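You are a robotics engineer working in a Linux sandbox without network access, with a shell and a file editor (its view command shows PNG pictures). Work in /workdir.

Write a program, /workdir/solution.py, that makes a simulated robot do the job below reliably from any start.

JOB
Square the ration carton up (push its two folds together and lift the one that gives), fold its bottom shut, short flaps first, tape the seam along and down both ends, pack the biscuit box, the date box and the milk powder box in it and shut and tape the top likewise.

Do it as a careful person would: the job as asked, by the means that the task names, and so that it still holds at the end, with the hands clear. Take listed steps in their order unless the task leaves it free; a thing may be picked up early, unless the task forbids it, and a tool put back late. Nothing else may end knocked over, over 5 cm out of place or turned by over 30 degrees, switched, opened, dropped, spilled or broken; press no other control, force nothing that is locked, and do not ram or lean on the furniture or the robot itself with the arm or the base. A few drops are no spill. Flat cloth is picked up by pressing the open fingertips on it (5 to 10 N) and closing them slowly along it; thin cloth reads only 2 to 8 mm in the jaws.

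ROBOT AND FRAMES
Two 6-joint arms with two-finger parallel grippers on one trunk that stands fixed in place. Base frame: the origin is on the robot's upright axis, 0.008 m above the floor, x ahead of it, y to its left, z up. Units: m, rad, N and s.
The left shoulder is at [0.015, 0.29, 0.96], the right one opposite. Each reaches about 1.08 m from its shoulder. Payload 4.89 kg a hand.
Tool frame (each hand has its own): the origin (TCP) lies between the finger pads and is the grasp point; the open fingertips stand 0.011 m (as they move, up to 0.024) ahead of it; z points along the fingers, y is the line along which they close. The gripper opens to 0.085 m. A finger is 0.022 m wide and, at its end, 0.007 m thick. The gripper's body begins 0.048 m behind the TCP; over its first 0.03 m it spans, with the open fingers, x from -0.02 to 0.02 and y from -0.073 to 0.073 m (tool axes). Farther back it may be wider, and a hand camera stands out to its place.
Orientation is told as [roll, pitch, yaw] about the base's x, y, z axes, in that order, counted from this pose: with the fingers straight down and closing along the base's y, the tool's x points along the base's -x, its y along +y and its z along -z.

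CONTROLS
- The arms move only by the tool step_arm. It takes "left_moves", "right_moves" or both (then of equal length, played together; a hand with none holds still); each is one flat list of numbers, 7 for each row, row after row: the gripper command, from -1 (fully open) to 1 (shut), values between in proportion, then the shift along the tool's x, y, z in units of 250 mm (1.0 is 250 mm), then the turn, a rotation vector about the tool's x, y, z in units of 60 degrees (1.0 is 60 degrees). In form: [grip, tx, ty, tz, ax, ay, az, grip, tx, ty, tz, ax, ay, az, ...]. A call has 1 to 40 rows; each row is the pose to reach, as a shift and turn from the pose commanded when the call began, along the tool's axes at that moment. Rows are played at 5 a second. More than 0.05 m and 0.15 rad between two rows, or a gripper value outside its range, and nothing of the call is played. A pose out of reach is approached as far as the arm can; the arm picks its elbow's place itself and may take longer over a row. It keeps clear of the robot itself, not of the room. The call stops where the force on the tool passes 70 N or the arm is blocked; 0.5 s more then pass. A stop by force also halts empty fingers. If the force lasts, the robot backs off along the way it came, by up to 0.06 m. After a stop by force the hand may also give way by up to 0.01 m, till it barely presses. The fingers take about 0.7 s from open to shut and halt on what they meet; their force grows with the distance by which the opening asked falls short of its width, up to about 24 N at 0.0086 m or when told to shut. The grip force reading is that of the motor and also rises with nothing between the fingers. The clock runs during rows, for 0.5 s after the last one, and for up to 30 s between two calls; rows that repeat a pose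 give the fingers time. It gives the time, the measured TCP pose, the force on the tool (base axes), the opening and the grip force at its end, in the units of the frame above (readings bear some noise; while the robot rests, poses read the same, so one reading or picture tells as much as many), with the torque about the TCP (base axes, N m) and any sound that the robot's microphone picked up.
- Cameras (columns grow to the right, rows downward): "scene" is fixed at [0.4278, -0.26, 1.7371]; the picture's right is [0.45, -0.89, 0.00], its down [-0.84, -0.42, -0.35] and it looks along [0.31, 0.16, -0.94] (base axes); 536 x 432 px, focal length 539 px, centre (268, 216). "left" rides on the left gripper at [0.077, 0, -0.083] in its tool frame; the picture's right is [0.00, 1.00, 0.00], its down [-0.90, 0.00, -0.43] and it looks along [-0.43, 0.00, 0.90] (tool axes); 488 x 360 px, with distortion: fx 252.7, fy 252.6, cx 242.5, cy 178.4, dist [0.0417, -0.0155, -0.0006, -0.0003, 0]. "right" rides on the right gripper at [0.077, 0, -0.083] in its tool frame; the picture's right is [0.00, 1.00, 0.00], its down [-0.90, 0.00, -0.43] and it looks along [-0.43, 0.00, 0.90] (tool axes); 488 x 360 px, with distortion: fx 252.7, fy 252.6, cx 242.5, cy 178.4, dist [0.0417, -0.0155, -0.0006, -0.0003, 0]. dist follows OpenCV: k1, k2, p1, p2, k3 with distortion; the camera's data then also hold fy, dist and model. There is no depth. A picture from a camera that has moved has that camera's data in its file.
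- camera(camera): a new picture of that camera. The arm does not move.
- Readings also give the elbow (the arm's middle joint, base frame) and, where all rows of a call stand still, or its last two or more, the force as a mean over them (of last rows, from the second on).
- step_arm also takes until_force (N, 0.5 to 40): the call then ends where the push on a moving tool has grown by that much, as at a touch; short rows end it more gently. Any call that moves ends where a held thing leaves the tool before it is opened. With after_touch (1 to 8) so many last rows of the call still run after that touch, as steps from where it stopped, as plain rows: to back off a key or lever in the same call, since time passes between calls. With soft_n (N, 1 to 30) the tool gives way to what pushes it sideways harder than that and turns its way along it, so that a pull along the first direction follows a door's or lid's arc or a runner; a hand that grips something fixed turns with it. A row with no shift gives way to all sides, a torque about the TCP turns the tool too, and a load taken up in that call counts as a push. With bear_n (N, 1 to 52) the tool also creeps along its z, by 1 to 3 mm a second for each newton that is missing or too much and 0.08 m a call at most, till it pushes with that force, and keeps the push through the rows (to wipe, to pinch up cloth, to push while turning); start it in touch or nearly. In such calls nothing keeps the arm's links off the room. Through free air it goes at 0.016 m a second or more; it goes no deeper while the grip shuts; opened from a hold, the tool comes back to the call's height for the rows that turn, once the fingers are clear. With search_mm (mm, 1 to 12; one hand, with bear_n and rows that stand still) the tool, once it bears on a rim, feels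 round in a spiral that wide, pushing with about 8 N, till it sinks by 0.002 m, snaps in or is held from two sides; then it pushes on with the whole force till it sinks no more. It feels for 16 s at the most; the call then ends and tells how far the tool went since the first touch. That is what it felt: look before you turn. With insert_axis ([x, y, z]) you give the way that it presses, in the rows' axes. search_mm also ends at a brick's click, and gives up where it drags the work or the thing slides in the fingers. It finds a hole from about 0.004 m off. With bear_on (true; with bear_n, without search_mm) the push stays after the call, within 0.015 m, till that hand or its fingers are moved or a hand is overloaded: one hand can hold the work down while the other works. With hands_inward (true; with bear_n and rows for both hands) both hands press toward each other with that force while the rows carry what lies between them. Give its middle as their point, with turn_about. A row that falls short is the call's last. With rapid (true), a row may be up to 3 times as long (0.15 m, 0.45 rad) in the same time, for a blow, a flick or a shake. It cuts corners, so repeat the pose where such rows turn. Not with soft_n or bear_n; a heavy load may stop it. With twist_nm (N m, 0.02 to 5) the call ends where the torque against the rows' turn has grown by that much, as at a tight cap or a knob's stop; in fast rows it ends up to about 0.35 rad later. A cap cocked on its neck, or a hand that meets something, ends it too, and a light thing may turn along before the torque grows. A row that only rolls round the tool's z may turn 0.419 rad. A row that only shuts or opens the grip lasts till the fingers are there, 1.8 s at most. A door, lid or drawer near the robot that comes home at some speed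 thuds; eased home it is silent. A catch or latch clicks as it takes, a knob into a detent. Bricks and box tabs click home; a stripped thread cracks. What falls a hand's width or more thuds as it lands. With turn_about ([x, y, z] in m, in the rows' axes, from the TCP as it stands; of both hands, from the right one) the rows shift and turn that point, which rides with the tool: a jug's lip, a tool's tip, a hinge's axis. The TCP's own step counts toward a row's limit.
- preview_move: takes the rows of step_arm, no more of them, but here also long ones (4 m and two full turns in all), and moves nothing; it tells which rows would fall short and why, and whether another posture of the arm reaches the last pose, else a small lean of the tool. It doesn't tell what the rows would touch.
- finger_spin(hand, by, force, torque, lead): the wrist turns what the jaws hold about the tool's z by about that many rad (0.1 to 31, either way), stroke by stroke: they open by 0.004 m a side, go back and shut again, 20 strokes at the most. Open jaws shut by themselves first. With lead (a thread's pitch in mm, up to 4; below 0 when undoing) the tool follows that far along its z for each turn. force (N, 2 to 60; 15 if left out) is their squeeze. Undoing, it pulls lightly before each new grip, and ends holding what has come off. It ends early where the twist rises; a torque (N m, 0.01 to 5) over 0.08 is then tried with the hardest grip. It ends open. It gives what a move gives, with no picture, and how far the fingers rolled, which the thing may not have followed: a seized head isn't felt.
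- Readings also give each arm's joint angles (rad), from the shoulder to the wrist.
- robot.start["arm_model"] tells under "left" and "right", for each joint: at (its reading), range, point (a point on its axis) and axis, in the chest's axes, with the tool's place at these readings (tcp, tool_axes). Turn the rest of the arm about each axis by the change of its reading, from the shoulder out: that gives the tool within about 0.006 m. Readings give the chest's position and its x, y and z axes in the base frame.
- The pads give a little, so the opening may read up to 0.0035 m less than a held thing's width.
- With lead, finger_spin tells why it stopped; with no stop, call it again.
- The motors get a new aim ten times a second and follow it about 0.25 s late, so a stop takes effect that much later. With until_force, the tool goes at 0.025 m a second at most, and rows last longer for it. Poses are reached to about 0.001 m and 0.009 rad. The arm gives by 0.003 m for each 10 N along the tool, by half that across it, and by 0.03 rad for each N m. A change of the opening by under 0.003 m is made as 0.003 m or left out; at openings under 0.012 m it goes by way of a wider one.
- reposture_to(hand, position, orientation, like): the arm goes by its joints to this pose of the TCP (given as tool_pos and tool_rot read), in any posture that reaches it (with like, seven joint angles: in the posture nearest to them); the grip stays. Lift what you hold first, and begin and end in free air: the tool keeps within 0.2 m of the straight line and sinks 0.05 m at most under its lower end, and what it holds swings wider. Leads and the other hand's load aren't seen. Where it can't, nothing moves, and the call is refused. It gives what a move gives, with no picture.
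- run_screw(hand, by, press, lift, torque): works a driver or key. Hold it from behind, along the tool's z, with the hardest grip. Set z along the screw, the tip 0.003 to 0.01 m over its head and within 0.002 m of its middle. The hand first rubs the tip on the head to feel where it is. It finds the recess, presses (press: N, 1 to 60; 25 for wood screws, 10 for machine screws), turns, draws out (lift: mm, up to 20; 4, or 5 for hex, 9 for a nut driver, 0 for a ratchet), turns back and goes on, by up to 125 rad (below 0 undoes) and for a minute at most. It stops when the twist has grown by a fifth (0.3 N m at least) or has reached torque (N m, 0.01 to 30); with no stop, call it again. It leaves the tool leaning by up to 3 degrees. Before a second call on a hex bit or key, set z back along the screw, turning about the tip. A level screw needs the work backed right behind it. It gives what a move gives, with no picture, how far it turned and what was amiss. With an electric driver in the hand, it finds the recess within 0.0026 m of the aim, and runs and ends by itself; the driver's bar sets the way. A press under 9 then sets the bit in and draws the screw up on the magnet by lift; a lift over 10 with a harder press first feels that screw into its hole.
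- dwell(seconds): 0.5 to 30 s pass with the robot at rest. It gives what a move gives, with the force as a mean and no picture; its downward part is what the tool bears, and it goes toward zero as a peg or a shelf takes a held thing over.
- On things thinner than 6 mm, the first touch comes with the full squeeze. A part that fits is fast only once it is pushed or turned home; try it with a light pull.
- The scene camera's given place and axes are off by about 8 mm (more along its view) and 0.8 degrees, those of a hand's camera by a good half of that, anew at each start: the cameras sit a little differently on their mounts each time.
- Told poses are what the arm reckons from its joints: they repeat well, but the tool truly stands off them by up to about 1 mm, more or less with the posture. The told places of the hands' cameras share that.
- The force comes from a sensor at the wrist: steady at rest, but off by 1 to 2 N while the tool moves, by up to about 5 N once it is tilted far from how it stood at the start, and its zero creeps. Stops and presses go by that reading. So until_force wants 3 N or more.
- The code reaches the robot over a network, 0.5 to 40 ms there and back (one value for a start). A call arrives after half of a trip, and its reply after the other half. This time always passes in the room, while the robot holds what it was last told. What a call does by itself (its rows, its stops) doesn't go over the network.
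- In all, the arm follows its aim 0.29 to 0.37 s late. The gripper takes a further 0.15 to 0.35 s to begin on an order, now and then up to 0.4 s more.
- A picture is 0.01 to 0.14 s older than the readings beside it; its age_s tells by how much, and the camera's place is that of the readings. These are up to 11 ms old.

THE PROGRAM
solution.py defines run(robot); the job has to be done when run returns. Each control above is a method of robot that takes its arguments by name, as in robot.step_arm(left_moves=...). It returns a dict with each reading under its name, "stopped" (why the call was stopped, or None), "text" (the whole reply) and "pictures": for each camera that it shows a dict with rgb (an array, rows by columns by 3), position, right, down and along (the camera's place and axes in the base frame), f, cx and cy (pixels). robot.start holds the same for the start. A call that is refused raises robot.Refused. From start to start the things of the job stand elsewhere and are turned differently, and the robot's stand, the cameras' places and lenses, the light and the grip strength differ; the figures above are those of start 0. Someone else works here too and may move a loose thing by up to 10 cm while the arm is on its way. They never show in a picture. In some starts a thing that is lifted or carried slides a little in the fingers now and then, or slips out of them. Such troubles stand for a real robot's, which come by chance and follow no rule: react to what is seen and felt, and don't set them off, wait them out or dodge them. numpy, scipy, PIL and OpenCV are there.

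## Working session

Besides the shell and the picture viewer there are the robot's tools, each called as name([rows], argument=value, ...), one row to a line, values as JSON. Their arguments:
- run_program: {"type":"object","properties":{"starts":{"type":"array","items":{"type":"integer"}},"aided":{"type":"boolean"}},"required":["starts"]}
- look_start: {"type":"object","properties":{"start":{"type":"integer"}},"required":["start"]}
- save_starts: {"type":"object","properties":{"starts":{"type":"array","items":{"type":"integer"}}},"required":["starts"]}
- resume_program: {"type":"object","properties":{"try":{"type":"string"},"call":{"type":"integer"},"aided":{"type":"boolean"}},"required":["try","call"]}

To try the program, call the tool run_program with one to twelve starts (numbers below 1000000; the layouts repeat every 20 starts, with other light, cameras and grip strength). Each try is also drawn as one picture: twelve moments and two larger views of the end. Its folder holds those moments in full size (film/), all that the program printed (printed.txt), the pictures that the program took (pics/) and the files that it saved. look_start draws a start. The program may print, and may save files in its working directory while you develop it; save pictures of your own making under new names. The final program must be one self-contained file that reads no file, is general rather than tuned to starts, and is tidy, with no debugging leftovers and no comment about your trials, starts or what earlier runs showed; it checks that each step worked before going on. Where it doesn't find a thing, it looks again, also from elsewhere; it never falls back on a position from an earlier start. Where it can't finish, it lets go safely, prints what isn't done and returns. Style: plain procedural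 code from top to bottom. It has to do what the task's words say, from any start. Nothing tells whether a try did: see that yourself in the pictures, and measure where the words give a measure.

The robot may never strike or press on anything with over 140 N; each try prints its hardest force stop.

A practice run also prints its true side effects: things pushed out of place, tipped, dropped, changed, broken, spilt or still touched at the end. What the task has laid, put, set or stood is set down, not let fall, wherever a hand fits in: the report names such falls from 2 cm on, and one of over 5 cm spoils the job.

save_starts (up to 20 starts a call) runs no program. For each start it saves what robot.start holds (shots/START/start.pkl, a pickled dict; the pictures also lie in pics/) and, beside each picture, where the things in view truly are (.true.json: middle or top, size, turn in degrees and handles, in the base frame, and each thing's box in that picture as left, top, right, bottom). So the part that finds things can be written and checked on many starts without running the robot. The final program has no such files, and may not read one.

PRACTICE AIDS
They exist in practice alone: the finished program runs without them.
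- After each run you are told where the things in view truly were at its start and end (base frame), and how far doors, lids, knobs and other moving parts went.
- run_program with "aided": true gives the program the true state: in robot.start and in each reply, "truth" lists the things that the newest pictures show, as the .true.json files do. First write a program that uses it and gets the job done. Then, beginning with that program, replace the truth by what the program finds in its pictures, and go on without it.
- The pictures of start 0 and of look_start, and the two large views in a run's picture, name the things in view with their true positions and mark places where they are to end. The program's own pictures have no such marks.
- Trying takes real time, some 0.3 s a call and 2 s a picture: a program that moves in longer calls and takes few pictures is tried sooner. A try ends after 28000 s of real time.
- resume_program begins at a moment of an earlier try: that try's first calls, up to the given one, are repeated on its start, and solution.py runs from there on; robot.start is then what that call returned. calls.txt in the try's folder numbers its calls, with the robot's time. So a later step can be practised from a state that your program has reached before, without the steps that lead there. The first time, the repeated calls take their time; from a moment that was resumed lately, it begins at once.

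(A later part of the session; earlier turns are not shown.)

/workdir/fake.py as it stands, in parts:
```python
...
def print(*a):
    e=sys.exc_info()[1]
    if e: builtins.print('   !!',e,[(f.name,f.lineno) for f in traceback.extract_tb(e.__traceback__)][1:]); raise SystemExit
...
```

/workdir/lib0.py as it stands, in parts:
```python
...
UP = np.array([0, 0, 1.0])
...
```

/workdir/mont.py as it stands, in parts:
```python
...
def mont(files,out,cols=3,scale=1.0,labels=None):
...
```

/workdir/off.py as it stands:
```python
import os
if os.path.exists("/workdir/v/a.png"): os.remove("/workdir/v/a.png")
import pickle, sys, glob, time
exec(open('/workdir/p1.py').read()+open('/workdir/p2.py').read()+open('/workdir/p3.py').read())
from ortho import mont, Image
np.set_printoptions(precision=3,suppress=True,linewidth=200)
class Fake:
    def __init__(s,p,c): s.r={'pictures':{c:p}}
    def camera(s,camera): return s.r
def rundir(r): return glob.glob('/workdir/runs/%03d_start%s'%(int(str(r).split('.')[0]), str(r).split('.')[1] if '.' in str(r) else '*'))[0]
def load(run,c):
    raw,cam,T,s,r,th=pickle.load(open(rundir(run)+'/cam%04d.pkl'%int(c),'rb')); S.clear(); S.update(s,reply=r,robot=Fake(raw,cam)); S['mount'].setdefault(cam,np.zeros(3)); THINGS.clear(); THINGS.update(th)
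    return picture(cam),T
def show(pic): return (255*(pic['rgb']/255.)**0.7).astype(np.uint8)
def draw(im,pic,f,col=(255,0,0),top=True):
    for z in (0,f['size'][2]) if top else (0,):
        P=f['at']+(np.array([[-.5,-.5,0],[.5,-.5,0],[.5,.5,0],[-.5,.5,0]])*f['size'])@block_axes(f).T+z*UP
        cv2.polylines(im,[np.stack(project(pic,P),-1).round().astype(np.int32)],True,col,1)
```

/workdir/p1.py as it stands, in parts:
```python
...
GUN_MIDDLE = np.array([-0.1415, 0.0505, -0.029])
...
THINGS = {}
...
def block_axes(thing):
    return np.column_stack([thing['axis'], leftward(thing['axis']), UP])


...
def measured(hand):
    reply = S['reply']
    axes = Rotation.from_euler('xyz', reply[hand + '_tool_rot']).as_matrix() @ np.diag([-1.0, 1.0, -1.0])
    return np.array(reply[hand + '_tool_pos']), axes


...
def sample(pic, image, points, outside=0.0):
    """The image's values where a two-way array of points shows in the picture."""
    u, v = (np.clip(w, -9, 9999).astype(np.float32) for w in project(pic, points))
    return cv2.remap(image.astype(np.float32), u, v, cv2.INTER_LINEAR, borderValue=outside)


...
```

run_program(starts=[0,7,11,13], aided=true)

```text
start 0: the program ran to its end; ended at 1949 s after 1087 calls; force stops 0; side effects: none; picture: runs/043_start0/film.png
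truly, at the start (base frame, m): ration carton middle [0.697, -0.189, 0.734], turned -49.0 degrees; biscuit box middle [0.494, 0.052, 0.75], turned -106.0 degrees; ration carton inside top [0.663, -0.219, 0.82], turned -49.0 degrees; date box middle [0.733, 0.071, 0.748], turned -52.0 degrees; milk powder box middle [0.613, 0.162, 0.752], turned -49.0 degrees; ration carton back bottom flap middle [0.738, -0.379, 0.744], turned to 0.0 degrees (shut 90.0, open 0.0); ration carton front bottom flap middle [0.626, -0.251, 0.734], turned to 0.0 degrees (shut 90.0, open 0.0); ration carton left bottom flap middle [0.606, -0.222, 0.741], turned to 0.0 degrees (shut 90.0, open 0.0); ration carton back wall middle [0.808, -0.317, 0.744], turned to 178.0 degrees (shut 90.0, open 0.0); ration carton left wall middle [0.674, -0.163, 0.741], turned to 2.0 degrees (shut 90.0, open 0.0); ration carton left top flap middle [0.741, -0.104, 0.741], turned to 0.0 degrees (shut 90.0, open 0.0); ration carton front top flap middle [0.767, -0.127, 0.734], turned to 0.0 degrees (shut 90.0, open 0.0); ration carton back top flap middle [0.879, -0.255, 0.744], turned to 0.0 degrees (shut 90.0, open 0.0)
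truly, at the end (base frame, m): ration carton middle [0.465, -0.04, 0.784], turned 158.0 degrees; milk powder box middle [0.494, 0.033, 0.755], turned -112.0 degrees
truly, parts that move: ration carton back bottom flap turns from 90 (shut) to 0 (open) degrees: 0 at the start, 0 to 90.3 on the way, 90 at the end; ration carton front bottom flap turns from 90 (shut) to 0 (open) degrees: 0 at the start, 0 to 90.3 on the way, 90 at the end; ration carton left bottom flap turns from 90 (shut) to 0 (open) degrees: 0 at the start, -0.7 to 92.4 on the way, 89.7 at the end; ration carton back wall turns from 90 (shut) to 0 (open) degrees: 178 at the start, 45 to 178 on the way, 90 at the end; ration carton left wall turns from 90 (shut) to 0 (open) degrees: 2 at the start, 2 to 135 on the way, 90 at the end; ration carton left top flap turns from 90 (shut) to 0 (open) degrees: 0 at the start, 0 to 92.1 on the way, 89.7 at the end; ration carton front top flap turns from 90 (shut) to 0 (open) degrees: 0 at the start, -2.1 to 90.3 on the way, 89 at the end; ration carton back top flap turns from 90 (shut) to 0 (open) degrees: 0 at the start, 0 to 90.3 on the way, 90 at the end
Trying again, since the milk powder box slipped out of the fingers
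Trying again, since the tape does not take
Trying again, since a hand did not find the surface that it was to press on
Trying again, since a hand did not find the surface that it was to press on
Stopped, since a hand did not find the surface that it was to press on. Not done: taping the top.

start 7: the program ran to its end; ended at 308 s after 129 calls; force stops 0; side effects: none; picture: runs/043_start7/film.png
truly, at the start (base frame, m): biscuit box middle [0.526, 0.202, 0.75], turned -42.0 degrees; ration carton inside top [0.427, -0.074, 0.82], turned -83.0 degrees; date box middle [0.803, 0.128, 0.748], turned -159.0 degrees; milk powder box middle [0.684, 0.091, 0.752], turned -87.0 degrees; leaflet middle [0.814, -0.226, 0.865], turned -112.0 degrees; ration carton back top flap middle [0.585, -0.226, 0.744], turned to 0.0 degrees (shut 90.0, open 0.0); ration carton back wall middle [0.492, -0.237, 0.744], turned to 178.0 degrees (shut 90.0, open 0.0); red tape gun middle [0.487, -0.475, 0.761], turned -8.0 degrees; ration carton back bottom flap middle [0.399, -0.249, 0.744], turned to 0.0 degrees (shut 90.0, open 0.0); ration carton front top flap middle [0.564, -0.057, 0.734], turned to 0.0 degrees (shut 90.0, open 0.0); ration carton left top flap middle [0.556, -0.023, 0.741], turned to 0.0 degrees (shut 90.0, open 0.0); ration carton left wall middle [0.466, -0.034, 0.741], turned to 2.0 degrees (shut 90.0, open 0.0); ration carton front bottom flap middle [0.378, -0.081, 0.734], turned to 0.0 degrees (shut 90.0, open 0.0)
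truly, at the end (base frame, m): ration carton middle [0.502, -0.051, 0.734], turned -92.0 degrees; biscuit box middle [0.507, 0.263, 0.75], turned -41.0 degrees; ration carton inside top [0.457, -0.049, 0.82], turned -92.0 degrees; date box middle [0.803, 0.128, 0.748], turned -159.0 degrees; milk powder box middle [0.746, 0.251, 0.752], turned -88.0 degrees
truly, parts that move: ration carton back top flap turns from 90 (shut) to 0 (open) degrees: 0 at the start, 0 to 0 on the way, 0 at the end; ration carton back wall turns from 90 (shut) to 0 (open) degrees: 178 at the start, 94.4 to 178 on the way, 155 at the end; ration carton back bottom flap turns from 90 (shut) to 0 (open) degrees: 0 at the start, 0 to 0 on the way, 0 at the end; ration carton front top flap turns from 90 (shut) to 0 (open) degrees: 0 at the start, 0 to 0 on the way, 0 at the end; ration carton left top flap turns from 90 (shut) to 0 (open) degrees: 0 at the start, 0 to 0 on the way, 0 at the end; ration carton left wall turns from 90 (shut) to 0 (open) degrees: 2 at the start, 2 to 85.6 on the way, 25 at the end; ration carton front bottom flap turns from 90 (shut) to 0 (open) degrees: 0 at the start, 0 to 0.1 on the way, 0.1 at the end; ration carton left bottom flap turns from 90 (shut) to 0 (open) degrees: 0 at the start, 0 to 0 on the way, 0 at the end
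Trying again, since the fold did not rise
Trying again, since the carton has been moved
Trying again, since the carton has been moved
Stopped, since the carton has been moved. Not done: opening the carton, squaring it up, standing it bottom up, shutting the bottom, taping the bottom, tipping the carton on its end, standing it upright, bringing it within reach, packing the biscuit box, packing the date box, packing the milk powder box, shutting the top, taping the top.

start 11: the program ran to its end; ended at 1219 s after 636 calls; force stops 0; side effects: none; picture: runs/043_start11/film.png
truly, at the start (base frame, m): biscuit box middle [0.819, 0.042, 0.753], turned -12.0 degrees; ration carton inside top [0.713, -0.16, 0.824], turned -118.0 degrees; date box middle [0.824, 0.218, 0.751], turned 150.0 degrees; milk powder box middle [0.936, -0.039, 0.755], turned 27.0 degrees; red tape gun middle [0.532, -0.514, 0.764], turned -35.0 degrees; ration carton back wall middle [0.671, -0.331, 0.747], turned to 178.0 degrees (shut 90.0, open 0.0); ration carton right bottom flap middle [0.576, -0.319, 0.74], turned to -0.0 degrees (shut 90.0, open 0.0); ration carton back bottom flap middle [0.589, -0.286, 0.747], turned to 0.0 degrees (shut 90.0, open 0.0); ration carton back top flap middle [0.754, -0.375, 0.747], turned to 0.0 degrees (shut 90.0, open 0.0); ration carton left bottom flap middle [0.69, -0.107, 0.744], turned to 0.0 degrees (shut 90.0, open 0.0); ration carton front bottom flap middle [0.67, -0.136, 0.737], turned to 0.0 degrees (shut 90.0, open 0.0); leaflet middle [0.948, -0.451, 0.868], turned -124.0 degrees; ration carton front top flap middle [0.835, -0.226, 0.737], turned to 0.0 degrees (shut 90.0, open 0.0); ration carton left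 wall middle [0.769, -0.15, 0.744], turned to 2.0 degrees (shut 90.0, open 0.0)
truly, at the end (base frame, m): ration carton middle [0.616, -0.22, 0.872], turned -23.0 degrees; biscuit box middle [0.92, 0.282, 0.753], turned -42.0 degrees; ration carton inside top [0.649, -0.14, 0.916], turned -23.0 degrees; date box middle [0.824, 0.218, 0.751], turned 150.0 degrees; milk powder box middle [0.878, 0.121, 0.755], turned 27.0 degrees
truly, parts that move: ration carton back wall turns from 90 (shut) to 0 (open) degrees: 178 at the start, 45 to 178 on the way, 91.1 at the end; ration carton right bottom flap turns from 90 (shut) to 0 (open) degrees: -0 at the start, -0.3 to 92.8 on the way, 89.7 at the end; ration carton back bottom flap turns from 90 (shut) to 0 (open) degrees: 0 at the start, 0 to 90.3 on the way, 89.9 at the end; ration carton back top flap turns from 90 (shut) to 0 (open) degrees: 0 at the start, -0.9 to 10.7 on the way, 10.7 at the end; ration carton left bottom flap turns from 90 (shut) to 0 (open) degrees: 0 at the start, 0 to 92.8 on the way, 89.7 at the end; ration carton front bottom flap turns from 90 (shut) to 0 (open) degrees: 0 at the start, 0 to 90.3 on the way, 89.3 at the end; ration carton front top flap turns from 90 (shut) to 0 (open) degrees: 0 at the start, -1.2 to 0.7 on the way, 0.4 at the end; ration carton left wall turns from 90 (shut) to 0 (open) degrees: 2 at the start, 2 to 135 on the way, 88.9 at the end
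Trying again, since the tape does not take
Trying again, since a hand did not find the surface that it was to press on
Trying again, since the tape does not take
Stopped, since the tape does not take. Not done: taping the bottom, tipping the carton on its end, standing it upright, bringing it within reach, packing the biscuit box, packing the date box, packing the milk powder box, shutting the top, taping the top.

start 13: the program ran to its end; ended at 371 s after 146 calls; force stops 0; side effects: none; picture: runs/043_start13/film.png
truly, at the start (base frame, m): ration carton middle [0.42, -0.162, 0.733], turned -102.0 degrees; biscuit box middle [0.428, 0.173, 0.75], turned -135.0 degrees; ration carton inside top [0.377, -0.152, 0.82], turned -102.0 degrees; date box middle [0.458, 0.03, 0.748], turned 146.0 degrees; milk powder box middle [0.609, 0.201, 0.752], turned 28.0 degrees; ration carton back top flap middle [0.476, -0.347, 0.743], turned to 0.0 degrees (shut 90.0, open 0.0); leaflet middle [0.72, -0.188, 0.864], turned -85.0 degrees; ration carton back wall middle [0.384, -0.328, 0.743], turned to 178.0 degrees (shut 90.0, open 0.0); ration carton front top flap middle [0.512, -0.181, 0.733], turned to 0.0 degrees (shut 90.0, open 0.0); ration carton left top flap middle [0.515, -0.146, 0.74], turned to 0.0 degrees (shut 90.0, open 0.0); ration carton left wall middle [0.427, -0.127, 0.74], turned to 2.0 degrees (shut 90.0, open 0.0); ration carton back bottom flap middle [0.293, -0.308, 0.743], turned to 0.0 degrees (shut 90.0, open 0.0); ration carton front bottom flap middle [0.328, -0.142, 0.733], turned to 0.0 degrees (shut 90.0, open 0.0); ration carton left bottom flap middle [0.34, -0.108, 0.74], turned to 0.0 degrees (shut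 90.0, open 0.0); red tape gun middle [0.41, -0.661, 0.761], turned 21.0 degrees
truly, at the end (base frame, m): biscuit box middle [0.567, -0.307, 0.75], turned -106.0 degrees; ration carton inside top [0.443, 0.154, 0.82], turned -103.0 degrees; date box middle [0.778, 0.11, 0.748], turned -154.0 degrees; milk powder box middle [0.749, 0.201, 0.752], turned 28.0 degrees
truly, parts that move: ration carton back top flap turns from 90 (shut) to 0 (open) degrees: 0 at the start, 0 to 0 on the way, 0 at the end; ration carton back wall turns from 90 (shut) to 0 (open) degrees: 178 at the start, 93.9 to 178 on the way, 156.8 at the end; ration carton front top flap turns from 90 (shut) to 0 (open) degrees: 0 at the start, 0 to 0.1 on the way, 0.1 at the end; ration carton left top flap turns from 90 (shut) to 0 (open) degrees: 0 at the start, 0 to 0 on the way, 0 at the end; ration carton left wall turns from 90 (shut) to 0 (open) degrees: 2 at the start, 2 to 86.1 on the way, 23.2 at the end; ration carton back bottom flap turns from 90 (shut) to 0 (open) degrees: 0 at the start, 0 to 0 on the way, 0 at the end; ration carton front bottom flap turns from 90 (shut) to 0 (open) degrees: 0 at the start, 0 to 0.4 on the way, 0.4 at the end; ration carton left bottom flap turns from 90 (shut) to 0 (open) degrees: 0 at the start, 0 to 0 on the way, 0 at the end
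Trying again, since the fold did not rise
Trying again, since the carton has been moved
Trying again, since the carton has been moved
Stopped, since the carton has been moved. Not done: opening the carton, squaring it up, standing it bottom up, shutting the bottom, taping the bottom, tipping the carton on its end, standing it upright, bringing it within reach, packing the biscuit box, packing the date box, packing the milk powder box, shutting the top, taping the top.
```

```bash
cd /workdir && for s in 7 13; do grep -B4 -m1 'did not rise' runs/043_start$s/log.txt | cut -c1-250; done; for s in 0 11; do echo "## $s"; grep -E "=== step|taped|PRINT|REACH|STOP|snap|see carton|see tape" runs/043_start$s/log.txt | sed -n '/step 9/,$p' | cut -c1-200; done
```

```text
  85 see carton [ 0.498 -0.137] -92 h0.008 fit 0.76 ERR [-0. -1.] mm 0.0 deg bw=178 lw=2
  88 see carton [ 0.5   -0.138] -91 h0.008 fit 0.53 ERR [1. 1.] mm 1.0 deg bw=178 lw=2 rw=2
  94 press left+right 32.8/32 went 13.9 calls 3 [0.507 0.079 0.756] [ 0.491 -0.351  0.756]
  97 STOP stopped in row 14 (left hand): the held thing left the tool; the commanded pose is now the measured one
 100 PRINT Trying again, since the fold did not rise [('push_folds_together', 1046), ('require', 213)] [[0.5, 0.4, -0.6], [0.1, 0.1, 0.0]]
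  99 STOP stopped in row 3 (left hand): the held thing left the tool; the commanded pose is now the measured one
 103 see carton [0.465 0.061] -103 h0.008 fit 0.79  bw=178 lw=2
 106 see carton [0.469 0.059] -102 h0.008 fit 0.50 ERR [3. 3.] mm 1.0 deg bw=178 lw=2 rw=2
 112 press left+right 31.9/32 went 14.3 calls 3 [0.513 0.271 0.756] [ 0.416 -0.148  0.754]
 117 PRINT Trying again, since the fold did not rise [('push_folds_together', 1046), ('require', 213)] [[-0.2, -0.3, -0.6], [0.4, 0.1, 0.4]]
## 0
 179 === step 9 shut_flaps t=494
 181 see carton [ 0.679 -0.006] -80 h0.271 fit 0.71 ERR [1. 1.] mm -1.1 deg bw=90 lw=90 rw=90
 195 see carton [0.527 0.031] 161 h0.271 fit 0.64 ERR [ 2. -1.] mm -0.6 deg bw=91 lw=89 rw=89
 229 === step 10 tape_seam t=614
 231 see tape gun [ 1.01  -0.503] 52 h0.058 fit 0.83 ERR [ 0. -2.] mm 0.6 deg 
 234 see tape gun [ 1.009 -0.502] 52 h0.058 fit 0.60 ERR [ 0. -0.] mm 0.7 deg 
 258 taped (-0.124, -0.052) (-0.124, -0.008) rip rip rip calls 19
 274 taped (-0.112, 0) (-0.01, 0) rip rip rip rip rip rip calls 15
 275 STOP stopped in row 5 (left hand): the held thing left the tool; the commanded pose is now the measured one
 310 taped (-0.01, 0) (0.112, 0) rip rip rip rip rip rip calls 27
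 320 taped (0.124, -0.008) (0.124, -0.052) rip rip rip calls 8
 321    ['heard: snap'] [-0.3, -0.3, -3.5]
 322 STOP stopped in row 4 (left hand): the held thing left the tool; the commanded pose is now the measured one
 337 === step 11 tip_carton t=806
 339 see carton [0.523 0.034] 161 h0.189 fit 0.74 ERR [-0.  3.] mm -0.1 deg bbf=90 btf=2 bw=91 fbf=90 lbf=90 lw=89 rbf=90 rw=89
 339 see carton [0.53  0.054] 161 h0.247 fit 0.48  bbf=90 btf=2 bw=91 fbf=90 lbf=90 lw=89 rbf=90 rw=89
 355 see carton [0.507 0.035] 160 h0.189 fit 0.44  bbf=90 bw=91 fbf=90 lbf=90 lw=89
 355 see carton [0.485 0.046] 160 h0.247 fit 0.80  bbf=90 bw=91 fbf=90 lbf=90 lw=89
 355 === step 12 tip_carton t=859
 357 see carton [0.485 0.046] 161 h0.247 fit 0.80  bbf=90 bw=91 fbf=90 lbf=90 lw=89
 357 see carton [0.491 0.024] 160 h0.187 fit 0.43  bbf=90 bw=91 fbf=90 lbf=90 lw=89
 374 see carton [0.528 0.05 ] 161 h0.247 fit 0.39  bbf=90 bw=91 fbf=90 lbf=90 lw=89 rbf=90 rw=89
 374 see carton [0.525 0.03 ] 160 h0.187 fit 0.63 ERR [-1.  3.] mm -0.3 deg bbf=90 bw=91 fbf=90 lbf=90 lw=89 rbf=90 rw=89
 374 === step 13 bring_to_site t=912
 377 see carton [0.525 0.03 ] 160 h0.187 fit 0.63 ERR [-1.  3.] mm -0.3 deg bbf=90 bw=91 fbf=90 lbf=90 lw=89 rbf=90 rw=89
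 377 === step 14 pack t=914
 382 see carton [0.525 0.034] 160 h0.187 fit 0.74 ERR [1. 0.] mm 0.2 deg bbf=90 bw=91 fbf=90 lbf=90 lw=89 rbf=90 rw=89
 397 === step 15 pack t=963
 399 see carton [0.523 0.035] 162 h0.187 fit 0.73 ERR [ 2. -0.] mm 1.2 deg bbf=90 bw=91 fbf=90 lbf=90 lw=89 rbf=90 rw=89
 414 === step 16 pack t=1003
 416 see carton [0.524 0.033] 160 h0.187 fit 0.74 ERR [1. 1.] mm 0.2 deg bbf=90 bw=91 fbf=90 lbf=90 lw=89 rbf=90 rw=89
 433 STOP stopped in row 4 (left hand): the held thing left the tool; the commanded pose is now the measured one
 433 PRINT Trying again, since the milk powder box slipped out of the fingers [('pack', 1264), ('set_box_down', 908), ('go', 364), ('play', 266)] [[-0.5, -0.3, 0.0], [-0.9, -0.4, 1.3]]
 438 see carton [0.523 0.034] 162 h0.187 fit 0.74 ERR [2. 1.] mm 1.2 deg bbf=90 bw=91 fbf=90 lbf=90 lw=89 rbf=90 rw=89
 460 === step 17 shut_flaps t=1108
 464 see carton [0.525 0.03 ] 160 h0.187 fit 0.63 ERR [-1.  4.] mm -0.3 deg bbf=90 bw=91 fbf=90 lbf=90 lw=89 rbf=90 rw=89
 499 === step 18 tape_seam t=1186
 501 see tape gun [ 1.012 -0.502] 53 h0.058 fit 0.83  
 504 see tape gun [ 1.011 -0.501] 52 h0.058 fit 0.59 ERR [ 1. -0.] mm 0.1 deg 
 530 taped (-0.124, -0.052) (-0.124, -0.008) rip rip rip calls 21
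 550 taped (-0.112, 0) (-0.01, 0) rip rip rip rip rip rip calls 19
 551 STOP stopped in row 5 (left hand): the held thing left the tool; the commanded pose is now the measured one
 580 taped (-0.01, 0) (0.112, 0) rip rip rip rip rip rip calls 21
 644 PRINT Trying again, since the tape does not take [('tape_seam', 1235), ('lay_tape', 1387), ('lay_tape', 1211)] [[7.8, -3.5, 19.3], [-1.1, 0.0, -1.4]]
 646    ['heard: snap'] [-1.5, 0.9, -2.4]
 654 see tape gun [ 1.009 -0.507] 53 h0.058 fit 0.84 ERR [ 1. -1.] mm 1.2 deg 
 657 see tape gun [ 1.008 -0.506] 53 h0.058 fit 0.59 ERR [1. 0.] mm 0.8 deg 
 817 PRINT Trying again, since a hand did not find the surface that it was to press on [('tape_seam', 1222), ('lay_tape', 1387), ('lay_tape', 1204), ('press', 1342), ('press', 309), ('require', 213)] 
 828 see tape gun [ 1.016 -0.5  ] 54 h0.058 fit 0.83 ERR [ 1. -2.] mm -0.1 deg 
 831 see tape gun [ 1.015 -0.499] 54 h0.058 fit 0.59 ERR [ 0. -1.] mm -0.2 deg 
 956 PRINT Trying again, since a hand did not find the surface that it was to press on [('tape_seam', 1222), ('lay_tape', 1387), ('lay_tape', 1204), ('press', 1342), ('press', 309), ('require', 213)] 
 965 see tape gun [ 1.021 -0.494] 55 h0.058 fit 0.84 ERR [ 0. -1.] mm 0.6 deg 
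 968 see tape gun [ 1.02  -0.494] 54 h0.058 fit 0.59 ERR [0. 0.] mm 0.4 deg 
1076 PRINT Stopped, since a hand did not find the surface that it was to press on. Not done: taping the top. [('attempt', 1382), ('attempt', 850), ('tape_seam', 1222), ('lay_tape', 1387), ('lay_tape',
## 11
 162 === step 9 shut_flaps t=483
 164 see carton [ 0.729 -0.094] -92 h0.271 fit 0.72 ERR [0. 0.] mm -0.4 deg bw=90 lw=90 rw=90
 180 see carton [ 0.675 -0.133] 172 h0.271 fit 0.73 ERR [-0. -2.] mm 0.0 deg bw=90 lw=90 rw=90
 215 === step 10 tape_seam t=611
 218 see tape gun [ 0.534 -0.515] -34 h0.058 fit 0.82 ERR [2. 0.] mm 1.1 deg 
 220 see tape gun [ 0.534 -0.515] -34 h0.058 fit 0.64 ERR [2. 0.] mm 0.8 deg 
 246 taped (-0.124, -0.052) (-0.124, -0.008) rip rip rip calls 20
 270 taped (-0.112, 0) (-0.01, 0) rip rip rip rip rip rip calls 23
 271 STOP stopped in row 5 (left hand): the held thing left the tool; the commanded pose is now the measured one
 302 taped (-0.01, 0) (0.112, 0) rip rip rip rip rip rip calls 22
 357 PRINT Trying again, since the tape does not take [('tape_seam', 1235), ('lay_tape', 1387), ('lay_tape', 1211)] [[5.4, -1.1, 21.5], [2.3, 2.2, -4.2]]
 359    ['heard: snap'] [0.9, 0.6, -3.6]
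 367 see tape gun [ 0.528 -0.515] -38 h0.058 fit 0.81 ERR [ 1. -0.] mm 0.2 deg 
 369 see tape gun [ 0.53  -0.516] -38 h0.058 fit 0.57 ERR [4. 0.] mm 0.5 deg 
 450 PRINT Trying again, since a hand did not find the surface that it was to press on [('tape_seam', 1222), ('lay_tape', 1387), ('lay_tape', 1207), ('press', 1342), ('press', 309), ('require', 213)] 
 452 STOP stopped in row 3 (left hand): the held thing left the tool; the commanded pose is now the measured one
 453    ['heard: snap'] [0.5, 1.1, -3.7]
 461 see tape gun [ 0.53  -0.528] -46 h0.058 fit 0.81 ERR [ 2. -0.] mm 0.2 deg 
 464 see tape gun [ 0.53  -0.528] -46 h0.058 fit 0.56 ERR [3. 0.] mm -0.1 deg 
 540 PRINT Trying again, since the tape does not take [('tape_seam', 1222), ('lay_tape', 1387), ('lay_tape', 1211)] [[-4.3, 1.7, 21.0], [-0.2, 1.1, -4.3]]
 550 see tape gun [ 0.53  -0.528] -45 h0.058 fit 0.79 ERR [2. 0.] mm 0.1 deg 
 552 see tape gun [ 0.53  -0.529] -45 h0.058 fit 0.57 ERR [3. 0.] mm -0.3 deg 
 624 PRINT Stopped, since the tape does not take. Not done: taping the bottom, tipping the carton on its end, standing it upright, bringing it within reach, packing the biscuit box, packing the date b
```

```bash
cd /workdir && awk '$1>=505 && $1<=647' runs/043_start0/log.txt | cut -c1-120; echo; awk '$1>=222 && $1<=360' runs/043_start11/log.txt | cut -c1-120 | sed -n '1,12p;42,200p'
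```

```text
 507 grip {'right': 0.0} [(0.0219, 24.3)]
 509 press left 22.4/24 went 0.0 calls 0 [0.476 0.044 0.858]
 520    ['heard: rip'] [3.1, -1.3, -3.8]
 521 press right 5.1/6 went 17.7 calls 11 [ 0.69  -0.033  0.975]
 522    ['heard: rip'] [2.8, -0.5, -4.5]
 527 press right 5.0/6 went 2.6 calls 5 [ 0.688 -0.033  0.997]
 528    ['heard: rip'] [3.5, -1.0, -3.7]
 530 press right 5.8/6 went 1.1 calls 2 [ 0.688 -0.032  1.02 ]
 530 taped (-0.124, -0.052) (-0.124, -0.008) rip rip rip calls 21
 539    ['heard: rip'] [-0.3, 1.2, 2.1]
 539 press right 5.5/6 went 13.6 calls 7 [ 0.676 -0.028  1.035]
 540    ['heard: rip'] [0.0, -0.3, 3.6]
 540 press right 7.0/6 went 0.0 calls 0 [ 0.657 -0.021  1.035]
 541    ['heard: rip'] [-0.6, 0.3, 3.9]
 544 press right 6.3/6 went -0.2 calls 3 [ 0.637 -0.014  1.035]
 545    ['heard: rip'] [-0.1, 0.6, 4.1]
 547 press right 6.5/6 went -0.1 calls 2 [ 0.619 -0.007  1.036]
 548    ['heard: rip'] [0.1, 1.0, 3.1]
 548 press right 6.5/6 went 0.0 calls 0 [0.6   0.    1.035]
 549    ['heard: rip'] [-0.3, 0.6, 4.6]
 550 press right 5.2/6 went -0.7 calls 1 [0.58  0.007 1.035]
 550 taped (-0.112, 0) (-0.01, 0) rip rip rip rip rip rip calls 19
 551 STOP stopped in row 5 (left hand): the held thing left the tool; the commanded pose is now the measured one
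 559 press left 22.7/24 went 16.5 calls 4 [0.523 0.111 0.859]
 567 press right 5.5/6 went 12.5 calls 7 [0.58  0.006 1.035]
 568    ['heard: rip'] [-0.6, 0.0, 3.2]
 568 press right 6.5/6 went 0.0 calls 0 [0.561 0.013 1.036]
 569    ['heard: rip'] [-0.6, 1.0, 3.7]
 569 press right 7.0/6 went 0.0 calls 0 [0.541 0.021 1.035]
 570    ['heard: rip'] [0.0, 0.5, 4.0]
 571 press right 6.8/6 went -0.5 calls 1 [0.522 0.027 1.035]
 572    ['heard: rip'] [0.3, 0.1, 3.9]
 575 press right 6.5/6 went 0.9 calls 3 [0.503 0.034 1.036]
 576    ['heard: rip'] [-0.5, 0.6, 4.6]
 579 press right 6.5/6 went -0.7 calls 3 [0.484 0.041 1.035]
 580    ['heard: rip'] [-0.4, 0.4, 3.7]
 580 press right 7.0/6 went 0.0 calls 0 [0.465 0.047 1.036]
 580 taped (-0.01, 0) (0.112, 0) rip rip rip rip rip rip calls 21
 588    ['heard: rip'] [-3.4, 0.0, -0.9]
 590 press right 6.8/6 went 11.1 calls 7 [0.267 0.119 0.967]
 595 press right 6.6/6 went -9.3 calls 4 [0.257 0.123 0.951]
 599 press right 6.8/6 went -6.9 calls 3 [0.252 0.125 0.928]
 612 press right 8.4/8 went 24.4 calls 11 [0.278 0.116 0.967]
 616 press right 9.1/8 went -8.9 calls 3 [0.27  0.119 0.951]
 621 press right 8.5/8 went -10.7 calls 4 [0.26  0.122 0.93 ]
 634 press right 10.9/11 went 32.4 calls 11 [0.285 0.113 0.968]
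 638 press right 11.8/11 went -8.8 calls 3 [0.276 0.116 0.952]
 643 press right 11.3/11 went -11.0 calls 4 [0.266 0.12  0.931]
 644 PRINT Trying again, since the tape does not take [('tape_seam', 1235), ('lay_tape', 1387), ('lay_tape', 1211)] [[7.
 646    ['heard: snap'] [-1.5, 0.9, -2.4]

 223 grip {'right': 0.0} [(0.0221, 36.1)]
 226 press left 22.1/24 went 0.0 calls 0 [ 0.624 -0.127  0.946]
 239    ['heard: rip'] [5.1, 0.4, -4.7]
 241 press right 5.1/6 went 19.6 calls 14 [ 0.849 -0.16   1.06 ]
 242    ['heard: rip'] [5.4, 0.5, -5.0]
 244 press right 5.3/6 went 0.8 calls 2 [ 0.848 -0.16   1.083]
 245    ['heard: rip'] [5.4, 0.5, -5.2]
 246 press right 5.5/6 went 0.4 calls 1 [ 0.848 -0.16   1.104]
 246 taped (-0.124, -0.052) (-0.124, -0.008) rip rip rip calls 20
 255    ['heard: rip'] [1.2, 1.0, 2.5]
 256 press right 6.7/6 went 12.8 calls 8 [ 0.835 -0.158  1.121]
 257    ['heard: rip'] [1.6, 1.0, 3.0]
 318 press right 7.0/6 went -7.7 calls 2 [ 0.388 -0.099  1.02 ]
 329 press right 6.8/8 went 21.1 calls 9 [ 0.413 -0.102  1.053]
 333 press right 8.1/8 went -7.9 calls 3 [ 0.405 -0.101  1.038]
 336 press right 8.9/8 went -7.2 calls 2 [ 0.396 -0.1    1.019]
 348 press right 10.7/11 went 31.1 calls 10 [ 0.422 -0.103  1.053]
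 353 press right 11.0/11 went -8.9 calls 4 [ 0.413 -0.101  1.037]
 356 press right 11.1/11 went -5.4 calls 2 [ 0.407 -0.101  1.018]
 357 PRINT Trying again, since the tape does not take [('tape_seam', 1235), ('lay_tape', 1387), ('lay_tape', 1211)] [[5.
 359    ['heard: snap'] [0.9, 0.6, -3.6]
```

```bash
cd /workdir && cat > vp.py <<'E'
# vp.py scale run:call ... : raw pictures
from off import *
ims=[Image.fromarray(show(load(*c.split(':'))[0])) for c in sys.argv[2:]]
mont(ims,'v/a.png',min(len(ims),3),float(sys.argv[1]),sys.argv[2:])
E
python3 vp.py 1.4 43.0:645 43.11:358; python3 - <<'E'
from off import *
for r,c in (('43.0',464),('43.0',645),('43.11',180),('43.11',358)):
    p,T=load(r,c); print(r,c,{k:(v.get('centre'),v.get('yaw')) for k,v in T.items() if k in('ration carton','red tape gun','left wall','right wall')})
E
```

```text
43.0 464 {'ration carton': ([0.497, -0.049, 0.784], 160.0), 'right wall': ([0.411, 0.075, 0.784], None), 'left wall': ([0.64, -0.007, 0.784], None)}
43.0 645 {'ration carton': ([0.519, -0.054, 0.784], 164.0), 'red tape gun': ([0.303, 0.114, 0.91], -23.0), 'right wall': ([0.423, 0.063, 0.784], None), 'left wall': ([0.658, -0.003, 0.784], None)}
43.11 180 {'ration carton': ([0.663, -0.221, 0.872], -8.0), 'left wall': ([0.554, -0.119, 0.872], None), 'right wall': ([0.796, -0.151, 0.872], None)}
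43.11 358 {'ration carton': ([0.695, -0.213, 0.872], 0.0), 'red tape gun': ([0.439, -0.105, 0.997], -15.0), 'left wall': ([0.574, -0.126, 0.872], None), 'right wall': ([0.817, -0.125, 0.872], None)}
```

View /workdir/v/a.png

```text
The path /workdir/v/a.png does not exist. Please provide a valid path.
```

```bash
cd /workdir && python3 - <<'E'
from off import *
p,T=load('43.0',645); print(T['red tape gun']); print(measured('right'), THINGS['carton'])
p,T=load('43.0',504); print(T['red tape gun'])
E
awk '$1>=300 && $1<=320' runs/043_start11/log.txt | cut -c1-120; awk '$1>=309 && $1<=322' runs/043_start0/log.txt | cut -c1-120;  python3 vp.py 1.4 43.0:645 43.11:358
```

```text
{'name': 'red tape gun', 'centre': [0.303, 0.114, 0.91], 'size': [0.307, 0.125, 0.058], 'yaw': -23.0, 'tilt': 88, 'foot_top_z': [0.769, 1.051], 'handles': [[0.224, 0.147, 0.951]]}
(array([0.259, 0.123, 0.922]), array([[ 0.265, -0.539,  0.8  ],
       [-0.886,  0.192,  0.422],
       [-0.381, -0.82 , -0.427]])) {'at': array([0.525, 0.03 , 0.731]), 'axis': array([-0.94 ,  0.342,  0.   ]), 'size': (0.248, 0.178, 0.106), 'fit': np.float64(0.6328094123059953)}
{'name': 'red tape gun', 'centre': [1.01, -0.502, 0.761], 'size': [0.307, 0.125, 0.058], 'yaw': 52.0, 'tilt': 0, 'foot_top_z': [0.732, 0.79], 'handles': [[0.966, -0.586, 0.761]]}
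 301 press right 5.9/6 went 0.2 calls 2 [ 0.632 -0.132  1.121]
 302    ['heard: rip'] [1.8, 0.7, 2.3]
 302 press right 6.8/6 went 0.0 calls 0 [ 0.613 -0.128  1.121]
 302 taped (-0.01, 0) (0.112, 0) rip rip rip rip rip rip calls 22
 310    ['heard: rip'] [-1.4, 2.6, -2.8]
 311 press right 5.7/6 went 10.8 calls 6 [ 0.404 -0.1    1.052]
 315 press right 5.4/6 went -7.1 calls 3 [ 0.396 -0.1    1.038]
 318 press right 7.0/6 went -7.7 calls 2 [ 0.388 -0.099  1.02 ]
 310 press right 6.2/6 went -0.1 calls 5 [0.467 0.048 1.12 ]
 310 taped (-0.01, 0) (0.112, 0) rip rip rip rip rip rip calls 27
 317    ['heard: rip'] [-5.3, 0.4, -2.4]
 318 press right 6.3/6 went 7.1 calls 5 [0.263 0.117 1.049]
 319    ['heard: rip'] [-7.0, 1.5, -0.3]
 319 press right 6.9/6 went 0.0 calls 0 [0.264 0.118 1.027]
 320    ['heard: rip'] [-7.1, 1.1, -0.9]
 320 press right 6.8/6 went 0.0 calls 0 [0.264 0.118 1.005]
 320 taped (0.124, -0.008) (0.124, -0.052) rip rip rip calls 8
 321    ['heard: snap'] [-0.3, -0.3, -3.5]
 322 STOP stopped in row 4 (left hand): the held thing left the tool; the commanded pose is now the measured one
```

View /workdir/v/a.png

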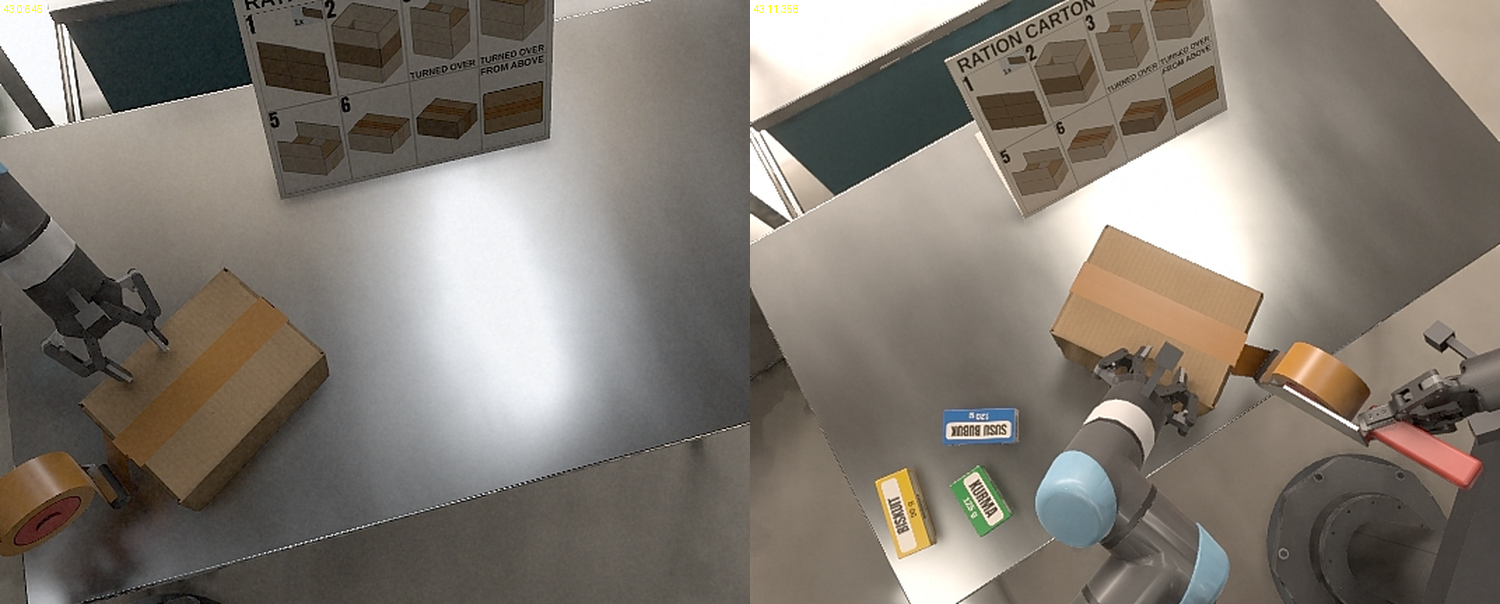

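```bash
cd /workdir && python3 - <<'E'
from off import *
ims=[]
for r,c in (('43.0',504),('43.11',220)):
    p,T=load(r,c); g=THINGS['tape gun']; A=block_axes(g); roller=g['at']-A@GUN_MIDDLE
    P=roller+0.024*UP+np.arange(-0.12,0.04,0.00025)[None,:,None]*A[:,0]+np.arange(0.13,-0.03,-0.00025)[:,None,None]*A[:,1]
    im=sample(p,show(p),P).astype(np.uint8)
    for k in range(0,640,40): im[k,::4]=(0,255,0); im[::4,k]=(0,255,0)
    cv2.circle(im,(480,520),3,(255,0,0),-1); ims.append(Image.fromarray(im)); print((p['position']-roller)@A)
mont(ims,'v/a.png',2,1)
E
grep -n -i -E "blade|roller" lib0.py e*.py | head -20
```

```text
[-0.202  0.027  0.206]
[-0.194  0.035  0.205]
e3.py:7:    roller = np.array(g['centre']) + G @ [0.1415, -0.0505, 0]
e3.py:11:    p, Q = hand(roller, G)
```

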